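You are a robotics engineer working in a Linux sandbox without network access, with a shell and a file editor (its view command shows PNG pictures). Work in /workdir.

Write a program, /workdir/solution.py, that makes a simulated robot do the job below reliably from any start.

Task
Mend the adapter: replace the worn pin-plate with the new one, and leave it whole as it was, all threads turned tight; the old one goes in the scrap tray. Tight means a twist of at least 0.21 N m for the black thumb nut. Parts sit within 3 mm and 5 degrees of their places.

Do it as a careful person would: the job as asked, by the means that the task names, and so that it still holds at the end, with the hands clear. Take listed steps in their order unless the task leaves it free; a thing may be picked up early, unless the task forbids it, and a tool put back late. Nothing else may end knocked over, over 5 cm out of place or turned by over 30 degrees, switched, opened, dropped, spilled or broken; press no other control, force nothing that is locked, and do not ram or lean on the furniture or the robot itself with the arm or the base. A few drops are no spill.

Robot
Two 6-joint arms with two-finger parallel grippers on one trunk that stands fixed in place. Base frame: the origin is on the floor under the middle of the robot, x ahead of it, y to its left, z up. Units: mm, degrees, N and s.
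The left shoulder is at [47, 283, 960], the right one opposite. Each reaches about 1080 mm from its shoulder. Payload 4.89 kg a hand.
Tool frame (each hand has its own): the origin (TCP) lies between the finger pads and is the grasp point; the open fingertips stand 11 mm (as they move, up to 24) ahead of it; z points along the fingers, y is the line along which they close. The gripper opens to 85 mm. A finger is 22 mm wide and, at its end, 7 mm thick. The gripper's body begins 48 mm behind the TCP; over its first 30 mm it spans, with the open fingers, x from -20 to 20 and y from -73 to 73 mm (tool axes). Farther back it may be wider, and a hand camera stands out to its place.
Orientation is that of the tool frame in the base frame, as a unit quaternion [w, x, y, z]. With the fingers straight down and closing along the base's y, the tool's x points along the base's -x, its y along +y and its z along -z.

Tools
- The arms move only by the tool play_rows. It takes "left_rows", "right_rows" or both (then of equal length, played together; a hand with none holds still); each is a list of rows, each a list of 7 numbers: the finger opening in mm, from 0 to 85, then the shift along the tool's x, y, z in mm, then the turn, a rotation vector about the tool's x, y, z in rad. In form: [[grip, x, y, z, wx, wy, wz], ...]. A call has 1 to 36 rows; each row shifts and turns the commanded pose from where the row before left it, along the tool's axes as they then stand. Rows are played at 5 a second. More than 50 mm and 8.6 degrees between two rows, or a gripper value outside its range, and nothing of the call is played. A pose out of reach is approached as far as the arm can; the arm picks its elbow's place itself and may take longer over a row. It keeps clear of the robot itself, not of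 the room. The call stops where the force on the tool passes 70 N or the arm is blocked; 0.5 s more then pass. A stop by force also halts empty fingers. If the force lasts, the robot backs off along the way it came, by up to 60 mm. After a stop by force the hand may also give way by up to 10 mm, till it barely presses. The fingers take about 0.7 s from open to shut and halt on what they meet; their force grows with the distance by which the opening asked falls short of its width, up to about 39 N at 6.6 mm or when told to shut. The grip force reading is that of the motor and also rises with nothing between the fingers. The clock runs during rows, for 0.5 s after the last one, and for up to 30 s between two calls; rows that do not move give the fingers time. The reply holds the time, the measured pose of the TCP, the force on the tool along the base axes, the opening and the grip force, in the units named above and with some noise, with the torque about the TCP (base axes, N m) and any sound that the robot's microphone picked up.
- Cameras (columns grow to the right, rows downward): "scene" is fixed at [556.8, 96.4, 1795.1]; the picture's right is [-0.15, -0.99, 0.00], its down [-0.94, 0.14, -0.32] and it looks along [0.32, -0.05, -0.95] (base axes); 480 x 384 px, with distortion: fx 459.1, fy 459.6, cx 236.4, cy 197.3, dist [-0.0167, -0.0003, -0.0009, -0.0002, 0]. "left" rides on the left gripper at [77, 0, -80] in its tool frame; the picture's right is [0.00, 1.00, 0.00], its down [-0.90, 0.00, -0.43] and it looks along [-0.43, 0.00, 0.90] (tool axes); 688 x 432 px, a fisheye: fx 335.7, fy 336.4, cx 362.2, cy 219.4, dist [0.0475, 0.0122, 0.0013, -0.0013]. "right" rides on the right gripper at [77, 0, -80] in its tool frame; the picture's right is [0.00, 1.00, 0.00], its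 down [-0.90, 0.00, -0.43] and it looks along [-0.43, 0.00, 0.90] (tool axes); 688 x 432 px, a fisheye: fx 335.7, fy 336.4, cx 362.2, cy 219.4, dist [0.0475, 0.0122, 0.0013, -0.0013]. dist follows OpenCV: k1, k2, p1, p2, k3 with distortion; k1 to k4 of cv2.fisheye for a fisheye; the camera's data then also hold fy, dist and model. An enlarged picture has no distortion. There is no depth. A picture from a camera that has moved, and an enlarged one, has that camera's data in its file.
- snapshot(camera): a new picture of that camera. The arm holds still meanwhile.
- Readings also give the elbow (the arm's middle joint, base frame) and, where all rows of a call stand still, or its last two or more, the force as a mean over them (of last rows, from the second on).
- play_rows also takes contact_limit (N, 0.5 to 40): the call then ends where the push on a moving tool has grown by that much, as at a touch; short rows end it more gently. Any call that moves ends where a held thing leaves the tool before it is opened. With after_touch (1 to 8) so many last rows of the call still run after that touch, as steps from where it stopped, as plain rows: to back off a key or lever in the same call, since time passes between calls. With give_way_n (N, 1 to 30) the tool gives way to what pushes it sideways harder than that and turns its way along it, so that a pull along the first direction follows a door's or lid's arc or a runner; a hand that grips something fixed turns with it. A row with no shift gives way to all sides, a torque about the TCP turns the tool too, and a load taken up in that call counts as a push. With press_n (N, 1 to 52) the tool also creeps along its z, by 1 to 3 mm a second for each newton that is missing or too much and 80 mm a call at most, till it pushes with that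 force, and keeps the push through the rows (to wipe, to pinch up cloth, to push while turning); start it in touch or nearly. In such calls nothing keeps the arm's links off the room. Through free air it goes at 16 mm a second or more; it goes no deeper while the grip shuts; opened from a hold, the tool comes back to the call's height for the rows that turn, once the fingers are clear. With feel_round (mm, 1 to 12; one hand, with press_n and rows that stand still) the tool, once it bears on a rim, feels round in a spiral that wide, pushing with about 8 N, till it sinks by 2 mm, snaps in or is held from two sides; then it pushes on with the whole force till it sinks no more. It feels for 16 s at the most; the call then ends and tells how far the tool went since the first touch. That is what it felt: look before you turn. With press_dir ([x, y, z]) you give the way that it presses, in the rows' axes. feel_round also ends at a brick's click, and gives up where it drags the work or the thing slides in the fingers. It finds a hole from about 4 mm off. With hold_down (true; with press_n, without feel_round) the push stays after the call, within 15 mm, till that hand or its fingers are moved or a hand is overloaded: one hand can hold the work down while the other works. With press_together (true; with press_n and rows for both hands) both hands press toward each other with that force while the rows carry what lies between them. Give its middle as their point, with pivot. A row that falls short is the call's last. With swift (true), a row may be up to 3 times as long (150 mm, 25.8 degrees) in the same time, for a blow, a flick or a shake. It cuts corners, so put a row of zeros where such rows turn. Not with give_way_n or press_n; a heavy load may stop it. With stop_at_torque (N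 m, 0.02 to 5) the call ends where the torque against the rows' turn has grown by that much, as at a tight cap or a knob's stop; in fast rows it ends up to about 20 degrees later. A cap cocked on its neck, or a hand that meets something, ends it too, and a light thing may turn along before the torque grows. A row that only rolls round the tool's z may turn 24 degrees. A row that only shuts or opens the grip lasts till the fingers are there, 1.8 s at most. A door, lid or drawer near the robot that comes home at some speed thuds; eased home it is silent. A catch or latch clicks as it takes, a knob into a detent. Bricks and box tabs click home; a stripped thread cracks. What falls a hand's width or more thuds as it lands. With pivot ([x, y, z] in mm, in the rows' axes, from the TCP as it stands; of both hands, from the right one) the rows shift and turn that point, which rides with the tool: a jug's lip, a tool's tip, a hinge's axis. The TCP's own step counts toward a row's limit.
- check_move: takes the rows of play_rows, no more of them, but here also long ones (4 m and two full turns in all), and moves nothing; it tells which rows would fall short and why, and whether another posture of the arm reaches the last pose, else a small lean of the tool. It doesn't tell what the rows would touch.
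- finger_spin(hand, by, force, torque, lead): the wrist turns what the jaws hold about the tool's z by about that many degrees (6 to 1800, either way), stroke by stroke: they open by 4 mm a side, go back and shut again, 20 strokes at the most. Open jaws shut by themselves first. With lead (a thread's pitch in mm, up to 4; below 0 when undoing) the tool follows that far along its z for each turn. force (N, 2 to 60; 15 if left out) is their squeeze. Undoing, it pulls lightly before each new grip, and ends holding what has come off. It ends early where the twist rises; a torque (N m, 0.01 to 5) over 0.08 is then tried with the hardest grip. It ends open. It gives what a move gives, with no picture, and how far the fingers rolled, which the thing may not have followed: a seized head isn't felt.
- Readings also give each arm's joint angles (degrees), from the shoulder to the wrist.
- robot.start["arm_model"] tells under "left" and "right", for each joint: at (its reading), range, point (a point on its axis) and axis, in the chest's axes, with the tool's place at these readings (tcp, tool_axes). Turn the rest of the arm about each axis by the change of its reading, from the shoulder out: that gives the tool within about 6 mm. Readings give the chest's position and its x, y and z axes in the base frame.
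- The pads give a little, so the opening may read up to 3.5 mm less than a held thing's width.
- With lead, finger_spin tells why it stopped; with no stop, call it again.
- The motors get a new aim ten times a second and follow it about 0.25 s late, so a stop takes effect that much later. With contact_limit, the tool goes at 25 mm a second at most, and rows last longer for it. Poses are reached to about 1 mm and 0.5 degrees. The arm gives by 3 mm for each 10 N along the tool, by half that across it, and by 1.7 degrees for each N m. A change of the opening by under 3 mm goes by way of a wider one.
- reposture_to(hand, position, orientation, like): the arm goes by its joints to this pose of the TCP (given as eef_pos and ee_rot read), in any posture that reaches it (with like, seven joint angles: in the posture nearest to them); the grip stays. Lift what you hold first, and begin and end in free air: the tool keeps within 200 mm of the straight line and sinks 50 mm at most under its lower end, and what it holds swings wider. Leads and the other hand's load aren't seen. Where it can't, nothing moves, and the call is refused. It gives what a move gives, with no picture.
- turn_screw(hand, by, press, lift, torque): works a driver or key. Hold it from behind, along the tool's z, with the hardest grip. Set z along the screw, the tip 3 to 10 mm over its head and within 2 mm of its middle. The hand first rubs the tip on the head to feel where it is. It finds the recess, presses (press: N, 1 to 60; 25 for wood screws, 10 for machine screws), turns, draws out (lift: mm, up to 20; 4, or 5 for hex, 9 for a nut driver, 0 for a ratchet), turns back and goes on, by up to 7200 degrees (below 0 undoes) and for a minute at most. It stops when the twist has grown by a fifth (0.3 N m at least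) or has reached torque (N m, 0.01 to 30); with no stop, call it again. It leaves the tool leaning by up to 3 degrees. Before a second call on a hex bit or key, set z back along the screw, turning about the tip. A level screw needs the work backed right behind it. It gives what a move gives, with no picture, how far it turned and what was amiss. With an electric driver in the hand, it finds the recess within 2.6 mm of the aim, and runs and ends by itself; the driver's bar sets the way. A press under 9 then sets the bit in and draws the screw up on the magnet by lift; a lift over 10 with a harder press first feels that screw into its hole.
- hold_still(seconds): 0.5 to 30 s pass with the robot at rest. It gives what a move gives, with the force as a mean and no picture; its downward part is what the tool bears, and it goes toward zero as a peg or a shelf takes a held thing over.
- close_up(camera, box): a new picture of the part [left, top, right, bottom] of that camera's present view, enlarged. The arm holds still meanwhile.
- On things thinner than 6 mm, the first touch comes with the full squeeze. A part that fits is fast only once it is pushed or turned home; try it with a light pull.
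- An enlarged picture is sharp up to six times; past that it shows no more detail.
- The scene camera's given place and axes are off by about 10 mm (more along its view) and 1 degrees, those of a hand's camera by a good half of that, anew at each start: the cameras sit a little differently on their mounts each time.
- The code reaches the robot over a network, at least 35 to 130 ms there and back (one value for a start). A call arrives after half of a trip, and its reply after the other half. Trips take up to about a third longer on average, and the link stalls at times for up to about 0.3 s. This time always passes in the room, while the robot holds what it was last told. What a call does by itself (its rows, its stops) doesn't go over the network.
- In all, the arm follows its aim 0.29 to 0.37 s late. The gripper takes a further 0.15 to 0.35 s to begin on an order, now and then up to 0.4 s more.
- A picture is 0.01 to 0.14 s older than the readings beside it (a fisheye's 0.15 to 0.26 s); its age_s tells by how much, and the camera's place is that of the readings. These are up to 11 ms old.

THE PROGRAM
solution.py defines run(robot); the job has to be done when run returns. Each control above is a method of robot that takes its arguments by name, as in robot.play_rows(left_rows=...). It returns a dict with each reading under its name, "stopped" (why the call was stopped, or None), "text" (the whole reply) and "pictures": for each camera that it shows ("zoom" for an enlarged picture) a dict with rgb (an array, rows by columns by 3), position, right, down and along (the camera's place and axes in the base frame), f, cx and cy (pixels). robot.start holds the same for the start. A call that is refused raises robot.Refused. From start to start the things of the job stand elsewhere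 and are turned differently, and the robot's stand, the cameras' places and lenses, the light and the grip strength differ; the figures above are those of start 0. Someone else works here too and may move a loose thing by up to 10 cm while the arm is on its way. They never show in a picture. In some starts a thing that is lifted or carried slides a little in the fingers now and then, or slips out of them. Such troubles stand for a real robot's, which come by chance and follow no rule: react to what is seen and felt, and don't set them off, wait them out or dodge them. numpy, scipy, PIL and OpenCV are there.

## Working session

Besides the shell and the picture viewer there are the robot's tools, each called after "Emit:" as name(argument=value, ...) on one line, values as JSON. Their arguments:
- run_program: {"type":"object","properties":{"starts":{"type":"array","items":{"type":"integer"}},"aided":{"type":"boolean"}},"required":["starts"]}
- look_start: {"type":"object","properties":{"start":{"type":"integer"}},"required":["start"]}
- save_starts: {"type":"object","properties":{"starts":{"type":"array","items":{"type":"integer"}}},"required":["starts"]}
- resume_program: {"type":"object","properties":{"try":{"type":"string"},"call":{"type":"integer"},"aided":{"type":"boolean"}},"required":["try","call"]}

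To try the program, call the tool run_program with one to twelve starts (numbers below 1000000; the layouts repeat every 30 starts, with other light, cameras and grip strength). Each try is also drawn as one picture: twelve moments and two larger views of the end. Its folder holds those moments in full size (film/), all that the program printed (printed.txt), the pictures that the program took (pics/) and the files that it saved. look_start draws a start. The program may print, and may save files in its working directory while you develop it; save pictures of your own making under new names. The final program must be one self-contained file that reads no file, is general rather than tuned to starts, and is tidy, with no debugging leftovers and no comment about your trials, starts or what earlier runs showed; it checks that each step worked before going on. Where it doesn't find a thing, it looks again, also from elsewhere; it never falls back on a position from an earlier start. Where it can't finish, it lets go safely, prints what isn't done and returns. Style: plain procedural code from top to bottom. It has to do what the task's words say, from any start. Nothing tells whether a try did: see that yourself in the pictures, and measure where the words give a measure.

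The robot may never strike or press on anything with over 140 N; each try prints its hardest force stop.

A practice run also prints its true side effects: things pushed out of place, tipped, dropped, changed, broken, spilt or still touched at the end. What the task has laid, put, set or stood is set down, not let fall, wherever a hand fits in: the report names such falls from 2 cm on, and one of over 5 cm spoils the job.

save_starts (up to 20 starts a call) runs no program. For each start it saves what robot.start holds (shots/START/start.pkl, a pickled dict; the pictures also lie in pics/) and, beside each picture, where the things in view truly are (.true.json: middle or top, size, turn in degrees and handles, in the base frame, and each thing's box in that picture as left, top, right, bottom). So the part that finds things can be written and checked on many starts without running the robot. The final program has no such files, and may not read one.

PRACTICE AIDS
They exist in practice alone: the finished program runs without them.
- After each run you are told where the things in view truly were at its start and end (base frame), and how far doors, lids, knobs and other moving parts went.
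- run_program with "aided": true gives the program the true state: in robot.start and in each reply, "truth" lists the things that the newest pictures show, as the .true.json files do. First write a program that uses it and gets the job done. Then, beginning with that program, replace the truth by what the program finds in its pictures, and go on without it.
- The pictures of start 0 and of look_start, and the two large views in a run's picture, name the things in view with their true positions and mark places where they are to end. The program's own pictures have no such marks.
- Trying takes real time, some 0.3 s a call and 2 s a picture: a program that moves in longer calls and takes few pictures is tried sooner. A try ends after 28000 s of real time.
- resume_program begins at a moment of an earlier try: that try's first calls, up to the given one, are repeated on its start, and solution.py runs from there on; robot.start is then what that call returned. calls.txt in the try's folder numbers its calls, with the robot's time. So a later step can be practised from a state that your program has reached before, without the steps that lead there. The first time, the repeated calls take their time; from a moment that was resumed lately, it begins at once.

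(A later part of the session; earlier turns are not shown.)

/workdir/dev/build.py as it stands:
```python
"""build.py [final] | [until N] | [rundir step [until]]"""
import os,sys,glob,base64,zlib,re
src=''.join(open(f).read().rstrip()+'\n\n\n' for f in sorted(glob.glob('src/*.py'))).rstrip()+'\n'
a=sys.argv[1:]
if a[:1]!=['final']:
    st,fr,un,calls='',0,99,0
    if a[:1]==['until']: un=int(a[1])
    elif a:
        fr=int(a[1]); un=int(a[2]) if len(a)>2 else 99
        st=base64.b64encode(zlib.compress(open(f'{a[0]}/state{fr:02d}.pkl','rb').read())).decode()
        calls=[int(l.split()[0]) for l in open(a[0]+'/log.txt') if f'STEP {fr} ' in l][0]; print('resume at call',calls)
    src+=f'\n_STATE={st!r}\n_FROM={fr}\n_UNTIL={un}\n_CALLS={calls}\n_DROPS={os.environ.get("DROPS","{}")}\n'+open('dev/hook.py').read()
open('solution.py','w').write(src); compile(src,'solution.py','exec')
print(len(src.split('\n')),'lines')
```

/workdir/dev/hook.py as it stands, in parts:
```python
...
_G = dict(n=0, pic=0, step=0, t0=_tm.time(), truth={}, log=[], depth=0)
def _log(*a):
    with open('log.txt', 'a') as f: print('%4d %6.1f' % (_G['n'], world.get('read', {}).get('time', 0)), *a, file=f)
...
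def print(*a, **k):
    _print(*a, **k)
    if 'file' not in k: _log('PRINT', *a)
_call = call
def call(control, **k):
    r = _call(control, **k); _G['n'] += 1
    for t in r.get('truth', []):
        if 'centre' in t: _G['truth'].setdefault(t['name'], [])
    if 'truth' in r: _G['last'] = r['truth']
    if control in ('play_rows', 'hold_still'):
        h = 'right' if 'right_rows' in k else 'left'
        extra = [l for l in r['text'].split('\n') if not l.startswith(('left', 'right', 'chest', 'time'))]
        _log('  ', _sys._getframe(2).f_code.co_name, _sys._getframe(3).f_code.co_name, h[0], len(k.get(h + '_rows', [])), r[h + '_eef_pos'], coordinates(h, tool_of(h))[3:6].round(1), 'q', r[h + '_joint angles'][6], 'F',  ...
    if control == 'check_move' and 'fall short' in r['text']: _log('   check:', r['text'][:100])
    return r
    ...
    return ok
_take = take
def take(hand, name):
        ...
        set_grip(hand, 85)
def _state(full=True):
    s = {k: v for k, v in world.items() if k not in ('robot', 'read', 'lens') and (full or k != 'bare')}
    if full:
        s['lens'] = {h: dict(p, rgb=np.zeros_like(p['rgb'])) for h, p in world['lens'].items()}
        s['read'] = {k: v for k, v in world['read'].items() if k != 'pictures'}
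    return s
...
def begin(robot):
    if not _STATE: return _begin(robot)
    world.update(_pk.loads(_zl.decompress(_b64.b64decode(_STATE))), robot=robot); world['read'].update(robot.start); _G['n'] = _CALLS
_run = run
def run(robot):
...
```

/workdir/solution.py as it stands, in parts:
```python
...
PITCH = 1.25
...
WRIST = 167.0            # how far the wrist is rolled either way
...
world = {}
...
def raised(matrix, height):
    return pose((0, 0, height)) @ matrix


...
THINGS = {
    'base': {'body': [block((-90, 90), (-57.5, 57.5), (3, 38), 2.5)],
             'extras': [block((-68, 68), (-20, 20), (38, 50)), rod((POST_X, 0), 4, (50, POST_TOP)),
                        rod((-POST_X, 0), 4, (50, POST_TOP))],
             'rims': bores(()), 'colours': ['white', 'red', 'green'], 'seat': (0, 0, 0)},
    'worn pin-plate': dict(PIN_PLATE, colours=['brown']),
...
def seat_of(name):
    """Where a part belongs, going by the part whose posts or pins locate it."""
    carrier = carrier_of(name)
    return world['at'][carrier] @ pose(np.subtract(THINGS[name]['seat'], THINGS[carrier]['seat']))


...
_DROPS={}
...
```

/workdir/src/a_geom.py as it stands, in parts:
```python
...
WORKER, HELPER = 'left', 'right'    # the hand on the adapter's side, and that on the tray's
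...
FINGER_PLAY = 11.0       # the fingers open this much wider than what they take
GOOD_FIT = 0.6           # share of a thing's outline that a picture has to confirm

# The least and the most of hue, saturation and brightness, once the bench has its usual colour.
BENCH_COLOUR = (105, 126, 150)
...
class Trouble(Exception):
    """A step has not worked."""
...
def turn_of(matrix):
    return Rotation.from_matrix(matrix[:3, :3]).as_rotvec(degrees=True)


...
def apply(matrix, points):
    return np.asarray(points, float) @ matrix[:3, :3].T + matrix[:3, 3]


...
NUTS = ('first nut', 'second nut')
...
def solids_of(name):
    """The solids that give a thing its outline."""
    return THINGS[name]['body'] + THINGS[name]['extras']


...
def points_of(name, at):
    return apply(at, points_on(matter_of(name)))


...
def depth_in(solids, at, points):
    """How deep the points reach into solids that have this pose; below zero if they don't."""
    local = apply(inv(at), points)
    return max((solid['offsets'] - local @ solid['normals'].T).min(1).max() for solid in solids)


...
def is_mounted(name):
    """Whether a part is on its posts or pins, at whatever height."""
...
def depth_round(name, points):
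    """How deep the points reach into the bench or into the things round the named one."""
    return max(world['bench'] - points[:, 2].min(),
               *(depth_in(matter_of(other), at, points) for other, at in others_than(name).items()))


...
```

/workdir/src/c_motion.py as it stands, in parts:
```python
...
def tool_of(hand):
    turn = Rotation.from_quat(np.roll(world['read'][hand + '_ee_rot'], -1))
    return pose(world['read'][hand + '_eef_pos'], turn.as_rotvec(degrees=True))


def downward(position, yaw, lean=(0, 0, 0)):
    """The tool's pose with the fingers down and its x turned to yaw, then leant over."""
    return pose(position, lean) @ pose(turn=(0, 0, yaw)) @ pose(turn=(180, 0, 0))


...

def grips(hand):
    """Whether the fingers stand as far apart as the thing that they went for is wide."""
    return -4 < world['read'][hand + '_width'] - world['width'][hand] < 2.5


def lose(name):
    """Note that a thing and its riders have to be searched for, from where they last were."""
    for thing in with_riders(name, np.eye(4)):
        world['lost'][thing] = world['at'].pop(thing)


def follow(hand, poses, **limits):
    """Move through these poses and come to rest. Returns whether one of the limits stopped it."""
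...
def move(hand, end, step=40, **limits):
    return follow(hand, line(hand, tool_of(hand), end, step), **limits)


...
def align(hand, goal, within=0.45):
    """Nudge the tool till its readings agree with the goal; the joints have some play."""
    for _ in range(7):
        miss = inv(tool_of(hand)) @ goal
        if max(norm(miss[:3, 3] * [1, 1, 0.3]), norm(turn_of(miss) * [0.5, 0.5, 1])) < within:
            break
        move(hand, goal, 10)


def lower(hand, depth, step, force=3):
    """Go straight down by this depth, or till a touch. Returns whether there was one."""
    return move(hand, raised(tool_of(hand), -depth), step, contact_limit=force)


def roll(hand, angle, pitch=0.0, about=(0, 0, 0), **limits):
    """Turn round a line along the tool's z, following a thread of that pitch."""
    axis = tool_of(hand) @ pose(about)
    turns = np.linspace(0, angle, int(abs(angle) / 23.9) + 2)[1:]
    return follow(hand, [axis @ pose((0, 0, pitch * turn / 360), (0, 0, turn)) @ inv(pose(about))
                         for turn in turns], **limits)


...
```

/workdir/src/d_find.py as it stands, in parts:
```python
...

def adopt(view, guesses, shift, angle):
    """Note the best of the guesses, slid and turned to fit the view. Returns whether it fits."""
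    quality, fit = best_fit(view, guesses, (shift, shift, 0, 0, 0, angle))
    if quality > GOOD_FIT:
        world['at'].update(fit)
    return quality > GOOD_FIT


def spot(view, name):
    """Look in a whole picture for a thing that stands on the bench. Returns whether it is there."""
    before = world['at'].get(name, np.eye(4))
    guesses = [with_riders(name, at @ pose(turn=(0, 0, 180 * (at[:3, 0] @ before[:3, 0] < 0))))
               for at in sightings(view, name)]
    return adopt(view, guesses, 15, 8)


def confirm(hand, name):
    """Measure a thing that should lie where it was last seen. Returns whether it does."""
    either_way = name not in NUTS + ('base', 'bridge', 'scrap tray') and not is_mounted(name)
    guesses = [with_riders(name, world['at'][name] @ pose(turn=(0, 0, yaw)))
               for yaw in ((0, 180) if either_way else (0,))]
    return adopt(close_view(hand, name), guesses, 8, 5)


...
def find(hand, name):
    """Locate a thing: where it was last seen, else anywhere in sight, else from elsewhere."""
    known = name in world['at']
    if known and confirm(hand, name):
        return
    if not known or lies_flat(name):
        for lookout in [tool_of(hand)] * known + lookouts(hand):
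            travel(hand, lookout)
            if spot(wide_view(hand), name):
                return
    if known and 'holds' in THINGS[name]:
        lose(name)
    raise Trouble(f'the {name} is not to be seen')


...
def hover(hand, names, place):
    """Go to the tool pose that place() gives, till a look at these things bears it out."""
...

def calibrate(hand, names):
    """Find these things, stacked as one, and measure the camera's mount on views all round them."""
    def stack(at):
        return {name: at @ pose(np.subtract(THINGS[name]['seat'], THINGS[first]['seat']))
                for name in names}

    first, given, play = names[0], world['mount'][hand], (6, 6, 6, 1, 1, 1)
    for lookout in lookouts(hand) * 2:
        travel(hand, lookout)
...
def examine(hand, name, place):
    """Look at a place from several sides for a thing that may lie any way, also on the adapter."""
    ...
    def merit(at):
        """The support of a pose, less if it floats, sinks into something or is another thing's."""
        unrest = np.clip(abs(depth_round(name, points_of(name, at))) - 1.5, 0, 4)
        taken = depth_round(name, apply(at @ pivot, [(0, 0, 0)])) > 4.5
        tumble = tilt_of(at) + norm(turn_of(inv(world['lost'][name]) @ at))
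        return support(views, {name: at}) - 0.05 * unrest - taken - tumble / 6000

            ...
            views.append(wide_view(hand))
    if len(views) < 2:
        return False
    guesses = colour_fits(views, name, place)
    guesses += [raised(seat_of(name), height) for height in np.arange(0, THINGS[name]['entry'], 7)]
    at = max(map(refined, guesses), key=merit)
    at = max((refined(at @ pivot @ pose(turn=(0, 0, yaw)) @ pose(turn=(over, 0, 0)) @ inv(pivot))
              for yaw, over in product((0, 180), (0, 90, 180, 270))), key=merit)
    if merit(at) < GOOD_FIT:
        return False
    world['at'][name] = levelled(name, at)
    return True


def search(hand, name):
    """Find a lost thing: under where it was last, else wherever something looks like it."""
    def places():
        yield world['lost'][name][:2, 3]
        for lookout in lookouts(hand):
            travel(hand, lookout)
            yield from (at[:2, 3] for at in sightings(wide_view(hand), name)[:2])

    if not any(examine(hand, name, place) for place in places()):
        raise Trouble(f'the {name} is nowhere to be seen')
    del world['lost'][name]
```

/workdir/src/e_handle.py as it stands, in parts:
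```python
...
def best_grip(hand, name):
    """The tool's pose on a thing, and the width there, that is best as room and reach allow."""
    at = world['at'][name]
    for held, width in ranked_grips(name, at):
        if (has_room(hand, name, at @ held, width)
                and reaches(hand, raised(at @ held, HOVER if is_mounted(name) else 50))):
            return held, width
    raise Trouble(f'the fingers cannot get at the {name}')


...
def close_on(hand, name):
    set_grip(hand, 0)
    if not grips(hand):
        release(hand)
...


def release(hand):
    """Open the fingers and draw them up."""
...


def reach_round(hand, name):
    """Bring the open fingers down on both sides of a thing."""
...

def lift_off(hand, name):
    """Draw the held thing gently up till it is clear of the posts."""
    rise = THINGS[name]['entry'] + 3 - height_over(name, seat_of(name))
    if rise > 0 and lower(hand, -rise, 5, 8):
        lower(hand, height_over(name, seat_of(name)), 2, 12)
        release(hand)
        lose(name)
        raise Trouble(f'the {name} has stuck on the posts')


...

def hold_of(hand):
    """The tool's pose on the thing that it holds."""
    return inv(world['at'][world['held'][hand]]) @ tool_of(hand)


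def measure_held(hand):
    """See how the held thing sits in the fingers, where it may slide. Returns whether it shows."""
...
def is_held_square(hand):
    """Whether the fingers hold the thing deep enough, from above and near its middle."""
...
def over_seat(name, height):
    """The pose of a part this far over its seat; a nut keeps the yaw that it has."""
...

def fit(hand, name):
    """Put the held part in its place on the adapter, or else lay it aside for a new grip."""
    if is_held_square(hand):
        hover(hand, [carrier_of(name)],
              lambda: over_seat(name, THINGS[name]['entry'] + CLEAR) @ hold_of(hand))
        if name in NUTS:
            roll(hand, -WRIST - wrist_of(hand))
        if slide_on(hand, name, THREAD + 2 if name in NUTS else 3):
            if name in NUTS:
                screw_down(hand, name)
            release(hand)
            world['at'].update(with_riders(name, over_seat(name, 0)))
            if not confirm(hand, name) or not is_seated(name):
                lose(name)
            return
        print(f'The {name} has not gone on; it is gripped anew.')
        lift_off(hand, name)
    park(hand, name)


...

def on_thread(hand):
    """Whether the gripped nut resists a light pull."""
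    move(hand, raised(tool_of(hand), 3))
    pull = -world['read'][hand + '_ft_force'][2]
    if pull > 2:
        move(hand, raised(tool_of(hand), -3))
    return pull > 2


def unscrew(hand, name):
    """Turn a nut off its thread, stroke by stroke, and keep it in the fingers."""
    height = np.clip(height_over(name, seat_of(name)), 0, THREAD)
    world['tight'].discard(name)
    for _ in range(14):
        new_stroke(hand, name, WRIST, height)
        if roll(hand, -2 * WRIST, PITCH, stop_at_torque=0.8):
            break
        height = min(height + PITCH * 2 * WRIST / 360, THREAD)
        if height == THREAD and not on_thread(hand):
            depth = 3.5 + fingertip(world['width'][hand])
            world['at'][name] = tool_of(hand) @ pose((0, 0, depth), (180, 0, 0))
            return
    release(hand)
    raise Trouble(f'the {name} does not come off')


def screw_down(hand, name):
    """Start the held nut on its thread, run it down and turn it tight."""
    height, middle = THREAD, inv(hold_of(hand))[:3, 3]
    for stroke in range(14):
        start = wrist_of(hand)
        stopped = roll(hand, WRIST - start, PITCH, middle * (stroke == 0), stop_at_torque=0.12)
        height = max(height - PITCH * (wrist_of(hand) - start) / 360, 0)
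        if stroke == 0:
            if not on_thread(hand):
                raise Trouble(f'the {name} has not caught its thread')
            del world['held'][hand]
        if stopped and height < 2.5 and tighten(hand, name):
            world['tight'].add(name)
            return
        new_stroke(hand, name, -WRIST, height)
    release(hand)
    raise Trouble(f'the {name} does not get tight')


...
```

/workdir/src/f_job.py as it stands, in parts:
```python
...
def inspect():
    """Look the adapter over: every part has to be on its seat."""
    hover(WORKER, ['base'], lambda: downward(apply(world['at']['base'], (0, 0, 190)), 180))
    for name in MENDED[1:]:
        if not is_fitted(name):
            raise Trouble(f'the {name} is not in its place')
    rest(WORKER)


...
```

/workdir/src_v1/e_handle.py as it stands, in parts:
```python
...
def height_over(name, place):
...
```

```bash
cd /workdir && cp -r src src_v2 && python - <<'E'
import re
p='dev/build.py'
open(p,'w').write('''"""build.py [final] | [until N] | [rundir-prefix step [until]]"""
import os,sys,glob,base64,zlib,re
src=''.join(open(f).read().rstrip()+'\\n\\n\\n' for f in sorted(glob.glob('src/*.py'))).rstrip()+'\\n'
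a=sys.argv[1:]
if a[:1]!=['final']:
    st,fr,un=[],0,99
    if a[:1]==['until']: un=int(a[1])
    elif a:
        fr=int(a[1]); un=int(a[2]) if len(a)>2 else 99
        for d in sorted(sum([glob.glob(x) for x in a[0].split(',')],[])):
            if not os.path.exists(f'{d}/state{fr:02d}.pkl'): continue
            calls=[int(l.split()[0]) for l in open(d+'/log.txt') if f'STEP {fr} ' in l][0]; print(d,'resume at call',calls)
            st.append((calls,base64.b64encode(zlib.compress(open(f'{d}/state{fr:02d}.pkl','rb').read())).decode()))
    if os.environ.get('EXTRA'): src+='\\n'+open(os.environ['EXTRA']).read()
    src+=f'\\n_STATE={st!r}\\n_FROM={fr}\\n_UNTIL={un}\\n_DROPS={os.environ.get("DROPS","{}")}\\n'+open('dev/hook.py').read()
open('solution.py','w').write(src); compile(src,'solution.py','exec')
print(len(src.split('\\n')),'lines',len(src),'bytes')
''')
p='dev/hook.py'; s=open(p).read()
s=s.replace("""    world.update(_pk.loads(_zl.decompress(_b64.b64decode(_STATE))), robot=robot); world['read'].update(robot.start); _G['n'] = _CALLS
""","""    _G['n'], s = min(((n, _pk.loads(_zl.decompress(_b64.b64decode(s)))) for n, s in _STATE), key=lambda p: norm(np.subtract(p[1]['read']['left_eef_pos'], robot.start['left_eef_pos'])) + norm(np.subtract(p[1]['read']['right_eef_pos'], robot.start['right_eef_pos'])))
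    world.update(s, robot=robot); world['read'].update(robot.start)
""")
s=s.replace("[e[:150] for e in extra]","[e[:400] for e in extra]")
open(p,'w').write(s)

p='src/e_handle.py'; s=open(p).read()
a=s.index('def on_thread'); b=s.index('def unscrew')
s=s[:a]+'''def on_thread(hand):
    """Whether the gripped nut resists a light pull; if it doesn't, it is lifted a little."""
    free = tool_of(hand)[2, 3] + 4
    for _ in range(10):
        if tool_of(hand)[2, 3] > free:
            return False
        move(hand, raised(tool_of(hand), 1.5))
        if pull_on(hand) > 3.5:
            break
    move(hand, raised(tool_of(hand), -1.5))
    return True


'''+s[b:]
s=s.replace("""        stopped = roll(hand, WRIST - start, PITCH, middle * (stroke == 0), stop_at_torque=0.12)
""","""        lead, about = (2 * PITCH, middle) if stroke == 0 else (PITCH, (0, 0, 0))
        stopped = roll(hand, WRIST - start, lead, about, stop_at_torque=0.12)
""")
open(p,'w').write(s)
p='src/c_motion.py'; s=open(p).read()
s=s.replace('''def grips(hand):''','''def pull_on(hand):
    """How hard the hand is drawn downward."""
    return -world['read'][hand + '_ft_force'][2]


def grips(hand):''')
open(p,'w').write(s)
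E
cat > dev/xa.py <<'E'
def slide_on(hand, name, bearing):
    height = THINGS[name]['entry'] + 2.5
    for _ in range(8):
        if not measure_held(hand) or not is_held_square(hand): break
        align(hand, over_seat(name, height) @ hold_of(hand), 0.45 if _ == 0 else 1.0)
        lower(hand, height - bearing + 7, 1)
        for _ in range(3):
            if height_over(name, seat_of(name)) > bearing:
                follow(hand, [tool_of(hand)], press_n=4, feel_round=2)
                measure_held(hand)
        reached = height_over(name, seat_of(name))
        if reached < bearing: return True
        height = reached + 2.5
        move(hand, raised(tool_of(hand), 2.5))
    return False
E
EXTRA=dev/xa.py python dev/build.py 'runs/012_start*' 7 10
```

```text
runs/012_start1 resume at call 190
runs/012_start11 resume at call 172
runs/012_start16 resume at call 175
runs/012_start18 resume at call 179
runs/012_start20 resume at call 219
runs/012_start3 resume at call 177
runs/012_start4 resume at call 176
runs/012_start5 resume at call 179
1502 lines 170719 bytes
```

Emit:
resume_program(try="012_start1", call=190, aided=true)

```text
start 1: the program ran to its end; ended at 497 s after 53 calls; force stops 0; side effects: none; picture: runs/013_start1/film.png
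truly, at the start (base frame, mm): pin-plate middle [934.0, 302.0, 751.0], turned 131.0 degrees; white guide plate middle [885.0, 105.0, 811.0], turned -90.0 degrees; green reference board middle [885.0, 105.0, 819.0], turned -90.0 degrees; red hold-down bridge middle [885.0, 105.0, 828.0], turned -90.0 degrees; black thumb nut middle [885.0, 161.0, 852.0], turned -90.0 degrees; black thumb nut middle [885.0, 49.0, 852.0], turned -90.0 degrees; worn pin-plate middle [885.0, 105.0, 801.0], turned -90.0 degrees; scrap tray top [895.0, -205.0, 744.0], turned -90.0 degrees; adapter base middle [883.0, 105.0, 798.0], turned -90.0 degrees
truly, at the end (base frame, mm): pin-plate middle [886.0, 105.0, 801.0], turned -90.0 degrees; white guide plate middle [885.0, 104.0, 811.0], turned -90.0 degrees; green reference board middle [885.0, 105.0, 819.0], turned -90.0 degrees; red hold-down bridge middle [885.0, 104.0, 828.0], turned -90.0 degrees; black thumb nut middle [757.0, 255.0, 748.0], turned -160.0 degrees; black thumb nut middle [771.0, 334.0, 748.0], turned -154.0 degrees; worn pin-plate middle [736.0, -59.0, 751.0], turned -90.0 degrees; scrap tray top [895.0, -205.0, 744.0], turned -90.0 degrees; adapter base middle [883.0, 105.0, 798.0], turned -90.0 degrees; adapter leaflet middle [1158.0, 129.0, 873.0], turned -98.0 degrees; scrap tray middle [895.0, -205.0, 757.0], turned -90.0 degrees; carton of heat sleeves middle [1175.0, 425.0, 762.0], turned -88.0 degrees
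```

Emit:
resume_program(try="012_start5", call=179, aided=true)

```text
start 5: the program ran to its end; ended at 514 s after 62 calls; force stops 0; side effects: none; picture: runs/014_start5/film.png
truly, at the start (base frame, mm): pin-plate middle [800.0, 265.0, 751.0], turned 131.0 degrees; white guide plate middle [835.0, 105.0, 811.0], turned -90.0 degrees; green reference board middle [835.0, 105.0, 819.0], turned -90.0 degrees; red hold-down bridge middle [835.0, 105.0, 828.0], turned -90.0 degrees; black thumb nut middle [835.0, 161.0, 852.0], turned -90.0 degrees; black thumb nut middle [835.0, 49.0, 852.0], turned -90.0 degrees; worn pin-plate middle [835.0, 105.0, 801.0], turned -90.0 degrees; scrap tray top [845.0, -205.0, 744.0], turned -90.0 degrees; scrap tray middle [845.0, -205.0, 757.0], turned -90.0 degrees
truly, at the end (base frame, mm): pin-plate middle [835.0, 105.0, 801.0], turned -90.0 degrees; white guide plate middle [835.0, 105.0, 811.0], turned -90.0 degrees; green reference board middle [835.0, 105.0, 819.0], turned -90.0 degrees; red hold-down bridge middle [835.0, 105.0, 828.0], turned -91.0 degrees; black thumb nut middle [696.0, 245.0, 748.0], turned -160.0 degrees; black thumb nut middle [673.0, 322.0, 748.0], turned -152.0 degrees; worn pin-plate middle [685.0, -81.0, 751.0], turned -91.0 degrees; scrap tray top [845.0, -205.0, 744.0], turned -90.0 degrees; adapter base middle [833.0, 105.0, 798.0], turned -90.0 degrees; adapter leaflet middle [1079.0, 76.0, 873.0], turned -97.0 degrees; scrap tray middle [845.0, -205.0, 757.0], turned -90.0 degrees; carton of heat sleeves middle [1125.0, 425.0, 762.0], turned -88.0 degrees
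```

```bash
ls /workdir/runs | tail -4
```

```text
012_start4
012_start5
013_start1
014_start5
```

```bash
cd /workdir && for r in 013_start1 014_start5; do grep -E "STEP|END|lower|slide_on|measure_held" runs/$r/log.txt | sed 's/  */ /g; s/,//g; s/stopped in row \([0-9]*\) ([a-z]* hand): the force on.*/TOUCH\1/; s/\] (\[.*//' | cut -c1-300; done
```

```text
 190 389.8 STEP 7 bring left new pin-plate wall 534
 200 408.3 FIT 003 measure_held new pin-plate 0.85 1 [884.89 104.84 865.61 -0.38 -0.06 89.27] d [ 0.27 -0.25 0.22 -0.01 0.46 0.04
 203 412.8 move lower l 36 [884.5 104.3 879.5] [270.1 0.4 -0.2] q 102.4 F [-0.5 0.4 -1.4] Mz 0.0 w 49.9 TOUCH5
 204 421.9 slide_on fit l 3 [885.6 106.3 816.4] [270.2 0.8 -0.2] q 102.4 F [-1.1 -0.6 -0.8] Mz 0.02 w 49.9 the left tool went since the first touch: [0.7 1.6 -62.3]
 205 421.9 FIT 004 measure_held new pin-plate 0.95 1 [885.58 105.45 793.43 0.76 0.09 89.8 ] d [-1.69 0.03 0.32 -0. -0.66 -0.04
 208 425.4 STEP 8 bring left guide plate wall 582
 218 444.8 FIT 008 measure_held guide plate 0.90 1 [885.08 105.77 864.46 -0.16 -0.08 89.89] d [ 0.1 -0.33 0.48 0.01 0.24 -0.19
 220 449.8 move lower l 36 [885.7 104.1 871.3] [89.4 0.2 0.1] q -78.4 F [0.2 1.5 -1.2] Mz 0.01 w 54.0 TOUCH14
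 221 460.4 slide_on fit l 3 [885.1 104.3 826.4] [90.2 0.6 0. ] q -77.5 F [0.3 0.2 1.7] Mz -0.04 w 54.0 the left tool went since the first touch: [-0.7 0.2 -42.4] stopped in row 3 (left hand): it sank and bears again or is held from two sides; the commanded pose is now the measured one
 222 460.4 FIT 009 measure_held guide plate 0.90 1 [885.11 104.45 802.89 -0.19 -0.14 90.02] d [-0.05 0.01 0.03 0.02 0.59 -0.19
 225 463.9 STEP 9 bring left board wall 663
 225 463.9 STEP 10 bring left bridge wall 663
 234 477.9 FIT 013 measure_held bridge 0.82 1 [884.77 106.38 864.83 -0.21 -0.16 89.45] d [ 1.14 -0.16 0.25 0. 0.21 -0.44
 239 491.2 move lower l 36 [885.6 103.3 866.2] [90. 0.2 0. ] q -77.7 F [0.1 -1.2 -2.0] Mz -0.02 w 24.0
 240 494.0 move lower l 16 [884.5 103.3 857.6] [90. -0.1 0.1] q -77.7 F [-0.1 0.3 -1.0] Mz -0.01 w 24.0 TOUCH11
 243 497.3 END wall 704
 179 372.8 STEP 7 bring left new pin-plate wall 436
 188 393.2 move lower l 26 [801.6 264.4 882.3] [130.8 0.5 0.2] q -47.3 F [0.3 -0.3 -2.2] Mz -0.02 w 49.7
 191 398.7 FIT 003 measure_held new pin-plate 0.97 1 [835.53 104.83 865.07 0.09 -0.05 89.79] d [-0.27 0.09 0.42 0. -0.06 -0.03
 193 408.2 move lower l 36 [834.6 106.0 844.6] [270.5 -0.3 0.2] q 103.1 F [-0.6 0.0 -0.8] Mz 0.0 w 49.7
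 194 415.5 move lower l 36 [835.0 105.4 813.9] [270.4 -0.4 0.2] q 103.1 F [-0.6 0.2 0.8] Mz -0.04 w 49.7 TOUCH33
 197 418.8 STEP 8 bring left guide plate wall 481
 206 437.2 FIT 007 measure_held guide plate 0.90 1 [833.73 103.63 867.29 -0.19 -0.32 89.68] d [-0.09 -0.96 0.54 0.01 0.03 0.08
 214 454.4 move lower l 36 [835.7 104.6 844.0] [90.1 0.1 0.2] q -76.9 F [0.3 -0.7 -2.2] Mz 0.0 w 54.1
 215 459.4 move lower l 26 [835.0 105.4 824.7] [90.2 -0. 0.3] q -77.0 F [0.6 -0.1 -0.1] Mz 0.02 w 54.1 TOUCH22
 218 462.7 STEP 9 bring left board wall 562
 218 462.7 STEP 10 bring left bridge wall 562
 233 483.9 FIT 011 measure_held bridge 0.89 1 [834.51 107.72 867.2 0.76 -0.33 90.1 ] d [ 1.09 0.43 1.75 -0.01 -1.08 -0.08
 236 495.0 move lower l 36 [834.5 104.5 864.8] [90.2 -0.7 0.6] q -77.2 F [-0.4 1.0 -1.8] Mz 0.01 w 24.1 TOUCH36
 237 510.2 slide_on fit l 3 [835.0 105.0 855.7] [88.5 -1. 0. ] q -78.8 F [0.7 1.0 -1.4] Mz 0.45 w 24.1 the left tool went since the first touch: [0.6 1.2 -0.6] stopped in row 3 (left hand): it sank and bears again or is held from two sides; the commanded pose is now the measured one
 238 510.2 FIT 012 measure_held bridge 0.86 1 [835.24 104.61 812.66 0.07 -0.42 89.39] d [-0.75 0.24 -1.03 0.01 -0.21 0.91
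 241 513.6 END wall 657
```

```bash
cd /workdir && nproc && python - <<'E'
p='src/e_handle.py'; s=open(p).read()
a=s.index('def slide_on'); b=s.index('def fit(')
s=s[:a]+'''def slide_on(hand, name, bearing):
    """Lower the held part over the posts till it bears less than this high over its seat.

    Where it catches on a tip or a shoulder, the hand feels round for the way on.
    """
    height = THINGS[name]['entry']
    for _ in range(5):
        if not measure_held(hand) or not is_held_square(hand):
            break
        align(hand, over_seat(name, height + 2.5) @ hold_of(hand))
        lower(hand, height - bearing + 9, 1)
        if height_over(name, seat_of(name)) > bearing:
            feel_down(hand)
            measure_held(hand)
        height = height_over(name, seat_of(name))
        if height < bearing:
            return True
    return False


'''+s[b:]
a=s.index('def lift_off'); b=s.index('def hold_of')
s=s[:a]+'''def lift_off(hand, name, rise):
    """Draw the held thing gently up; if it sticks, put it back."""
    start = tool_of(hand)[2, 3]
    if lower(hand, -max(rise, 8), 4, 8) or pull_on(hand) > 8:
        lower(hand, tool_of(hand)[2, 3] - start, 2, 12)
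        release(hand)
        lose(name)
        raise Trouble(f'the {name} has stuck')


def rise_off_posts(name):
    return THINGS[name]['entry'] + 3 - height_over(name, seat_of(name))


def take(hand, name):
    """Grip a thing and lift it, clear of the adapter; a nut on its thread is turned off first."""
    reach_round(hand, name)
    on_adapter = is_mounted(name) or depth_in(solids_of(name), world['at'][name],
                                              points_of('base', world['at']['base'])) > -3
    if is_mounted(name) and name in NUTS:
        unscrew(hand, name)
    else:
        close_on(hand, name)
    world['held'][hand] = name
    lift_off(hand, name, rise_off_posts(name) * on_adapter)


'''+s[b:]
s=s.replace("        lift_off(hand, name)\n    park","        lift_off(hand, name, rise_off_posts(name))\n    park")
s=s.replace("""    raise Trouble(f'the fingers cannot get at the {name}')""","""    lose(name)
    raise Trouble(f'the fingers cannot get at the {name}')""")
open(p,'w').write(s)

p='src/c_motion.py'; s=open(p).read()
s=s.replace('''        if max(norm(miss[:3, 3] * [1, 1, 0.3]), norm(turn_of(miss) * [0.5, 0.5, 1])) < within:
            break
        move(hand, goal, 10)
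''','''        if max(norm(miss[:3, 3] * [1, 1, 0.3]), norm(turn_of(miss) * [0.5, 0.5, 1])) < within:
            break
        move(hand, goal, 10)
        if norm(world['read'][hand + '_ft_force'][:2]) > 3:
            break
''')
s=s.replace('''def roll(hand''','''def feel_down(hand):
    """Push lightly down and feel round in a small spiral, till what is held sinks no more."""
    tool = tool_of(hand)
    follow(hand, [tool], press_n=4, feel_round=2.5, press_dir=(-tool[2, :3]).tolist())


def roll(hand''')
open(p,'w').write(s)

p='src/a_geom.py'; s=open(p).read()
s=s.replace("""GOOD_FIT = 0.6           # share of a thing's outline that a picture has to confirm
""","""GOOD_FIT = 0.6           # share of a thing's outline that a picture has to confirm
SURE_FIT = 0.7           # the same for a thing that could be anywhere
""")
open(p,'w').write(s)

p='src/d_find.py'; s=open(p).read()
s=s.replace('''def adopt(view, guesses, shift, angle):''','''def adopt(view, guesses, shift, angle, least):''')
s=s.replace('''    if quality > GOOD_FIT:
        world['at'].update(fit)
    return quality > GOOD_FIT
''','''    if quality > least:
        world['at'].update(fit)
    return quality > least
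''')
s=s.replace("adopt(view, guesses, 15, 8)","adopt(view, guesses, 15, 8, SURE_FIT)").replace("guesses, 8, 5)","guesses, 8, 5, GOOD_FIT)")
s=s.replace('''        unrest = np.clip(abs(depth_round(name, points_of(name, at))) - 1.5, 0, 4)
''','''        gap = abs(depth_round(name, points_of(name, at)))
        unrest = np.interp(gap, (1.5, 5.5, 60), (0, 0.2, 0.7))
''').replace("- 0.05 * unrest -","- unrest -").replace("if merit(at) < GOOD_FIT:","if merit(at) < SURE_FIT:")
open(p,'w').write(s)
E
cat dev/t8.py; cat dev/off.py
```

```text
2
exec(open('dev/off.py').read())
def nominal(p):
    C=np.eye(4); C[:3]=np.c_[p['right'],p['down'],p['along'],p['position']]; M=inv(p['tool'])@C; return pose(M[:3,3],turn_of(M))
play=(6,6,6,1,1,1); hand='left'
f=RUNS[0]; D,TR=data(f); names=AS_FOUND; ks=['c1','c0','c2','c3']
world['mount']={hand:nominal(D['start'+hand])}; world['at']={}; world['lost']={}; world['grip']={}
world['gain']={hand:np.float32(BENCH_COLOUR)/np.median(D['s1']['smooth'][:288],axis=(0,1))}
stack=lambda at:{name: at @ pose(THINGS[name].get('seat', (0, 0, 0))) for name in names}
q,g=best_fit(D['s1'],map(stack,sightings(D['s1'],names[0])),(15,15,6,0,0,8)); at=raised(g[names[0]],740-g[names[0]][2,3]); W=[D['s1']]
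for k in ks:
    W.append(D[k]); at=fit_edges(W,stack(at),(20,20,0,0,0,5),(40,24,16,8,4),play)[names[0]]
V=[D[k+'z'] for k in ks]; g=fit_edges(V,stack(at),(20,20,3,0,0,10),(6,4,3,2),play); world['at'].update(g)
print([support([v],g) for v in V], spot(D['s1'],'new pin-plate'))
def reaches(*a): return True
def travel(*a): pass
it=cycle(W[1:])
def wide_view(h): return next(it)
for name in ('new pin-plate','first nut','bridge','guide plate','board'):
    keep=dict(world['at']); true=world['at'].pop(name); t=time.time()
    ok=examine(hand,name,true[:2,3]+(30,30))
    print(name,ok,show(true),*((show(world['at'][name]),support(W[1:],{name:world['at'][name]})) if ok else ()),'%.0fs'%(time.time()-t)); world['at']=keep
import pickle,sys,time,glob
for f in sorted(glob.glob('src/*.py')): exec(compile(open(f).read(),f,'exec'))
sys.path.insert(0,'dev'); from mont import mont
np.set_printoptions(suppress=True,precision=2,linewidth=200)
M0=np.eye(4); M0[:3,:3]=Rotation.from_euler('ZXY',[90,-25.46,0],degrees=True).as_matrix(); M0[:3,3]=[77,0,-80]
world.update(mount={'left':M0.copy(),'right':M0.copy()},at={},held={},bench=740.)
RUNS=sorted(glob.glob('runs/0*/data.pkl'))
def prep(p):
    p.update(fingers=finger_solids(p['width']),smooth=cv2.GaussianBlur(p['rgb'].astype(np.float32)/120,(0,0),0.9)); return p
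def data(f):
    D,TR=pickle.load(open(f,'rb')); return {k:prep(v) for k,v in D.items()},TR
def load(f):
    p=pickle.load(open(f,'rb')); r=p['read']; q=r['left_ee_rot']; T=np.eye(4); T[:3,:3]=Rotation.from_quat([*q[1:],q[0]]).as_matrix(); T[:3,3]=r['left_eef_pos']
    p.update(tool=T,hand='left',width=r['left_width']); return prep(p)
def bgr(v): return v['rgb'][...,::-1].copy()
def draw(view,guess):
    im=cv2.convertScaleAbs(bgr(view),alpha=1.2)
    for v,P,n,e,f in match_edges([view],list(guess),{**world['at'],**guess},2):
        for (x,y),ok in zip(project(v,P),f): cv2.circle(im,(int(x*16),int(y*16)),24,(0,255,0) if ok else (255,0,255),-1,cv2.LINE_AA,4)
    return im
def show(T): return np.r_[T[:3,3],turn_of(T@pose(turn=(0,0,-yaw_of(T))))[:2],yaw_of(T)]
def loadfit(f):
    d=pickle.load(open(f,'rb')); v=d['view']; v['rgb']=cv2.imdecode(v['png'],1); prep(v); world.update(d['world']); return v,d
def fits(pattern,runs='runs/011*'):
    import re
    for r in sorted(glob.glob(runs)):
        step=0;seen=set()
        for l in open(r+'/log.txt'):
            if 'STEP' in l: step=int(l.split()[3])
            if 'FIT' in l and re.search(pattern,l) and step not in seen:
                seen.add(step); yield f"{r}/f{l.split()[3]}.pkl",step
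def resid(v,name,reach=6):
    sc=world['at']; P,n=contour(v,name,sc); px=project(v,P); off,ok=nearest_edges(v,px,n,reach)
    d=(P-camera_of(v)[:3,3])@camera_of(v)[:3,2]; L=apply(inv(sc[name]),P)
    nw=(n@camera_of(v)[:3,:2].T)@sc[name][:3,:3]
    return L[ok],(off*d/v['f'])[ok],nw[ok]
```

```bash
cd /workdir && python - <<'E'
p='src/d_find.py'; s=open(p).read()
s=s.replace('''def calibrate(hand, names):''','''def look_at_adapter():
    hover(WORKER, ['base'], lambda: downward(apply(world['at']['base'], (0, 0, 190)), 180))


def calibrate(hand, names):''')
s=s.replace('''    if not any(examine(hand, name, place) for place in places()):''','''    if hand == WORKER:
        with suppress(Trouble):
            look_at_adapter()
    if not any(examine(hand, name, place) for place in places()):''')
open(p,'w').write(s)
p='src/f_job.py'; s=open(p).read()
s=s.replace("""    hover(WORKER, ['base'], lambda: downward(apply(world['at']['base'], (0, 0, 190)), 180))
""","""    look_at_adapter()
""")
open(p,'w').write(s)

p='dev/hook.py'; s=open(p).read()
a=s.index('_take = take'); b=s.index('def _state')
s=s[:a]+s[b:]
s=s.replace('''def call(control, **k):
    r = _call(control, **k); _G['n'] += 1
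''','''def _maybe_drop(k):
    h = 'right' if 'right_rows' in k else 'left'
    if not _DROPS or h not in world['held']: return
    if 'plan' not in _G:
        _G['rng'] = np.random.default_rng(int(world['mount']['left'][:3, 3].sum() * 1e5) % 100003)
        _G['plan'] = set(_G['rng'].choice(_DROPS['steps'], _DROPS['n'], replace=False).tolist()); _log('DROPPLAN', _G['plan'])
    if _G['step'] in _G['plan']:
        _G['plan'].discard(_G['step']); rows = k[h + '_rows']; i = _G['rng'].integers(max(1, len(rows) - 2))
        k[h + '_rows'] = rows[:i] + [[min(85, world['width'][h] + 14)] + r[1:] for r in rows[i:i + 3]]; _log('DROP row', i, 'of', len(rows))
def call(control, **k):
    if control == 'play_rows' and _sys._getframe(2).f_code.co_name == 'travel': _maybe_drop(k)
    r = _call(control, **k); _G['n'] += 1
''')
open(p,'w').write(s)
E
DROPS='dict(steps=[2,3,4,5,6,7,8,10,11,12,14],n=3)' python dev/build.py
```

```text
1506 lines 67345 bytes
```

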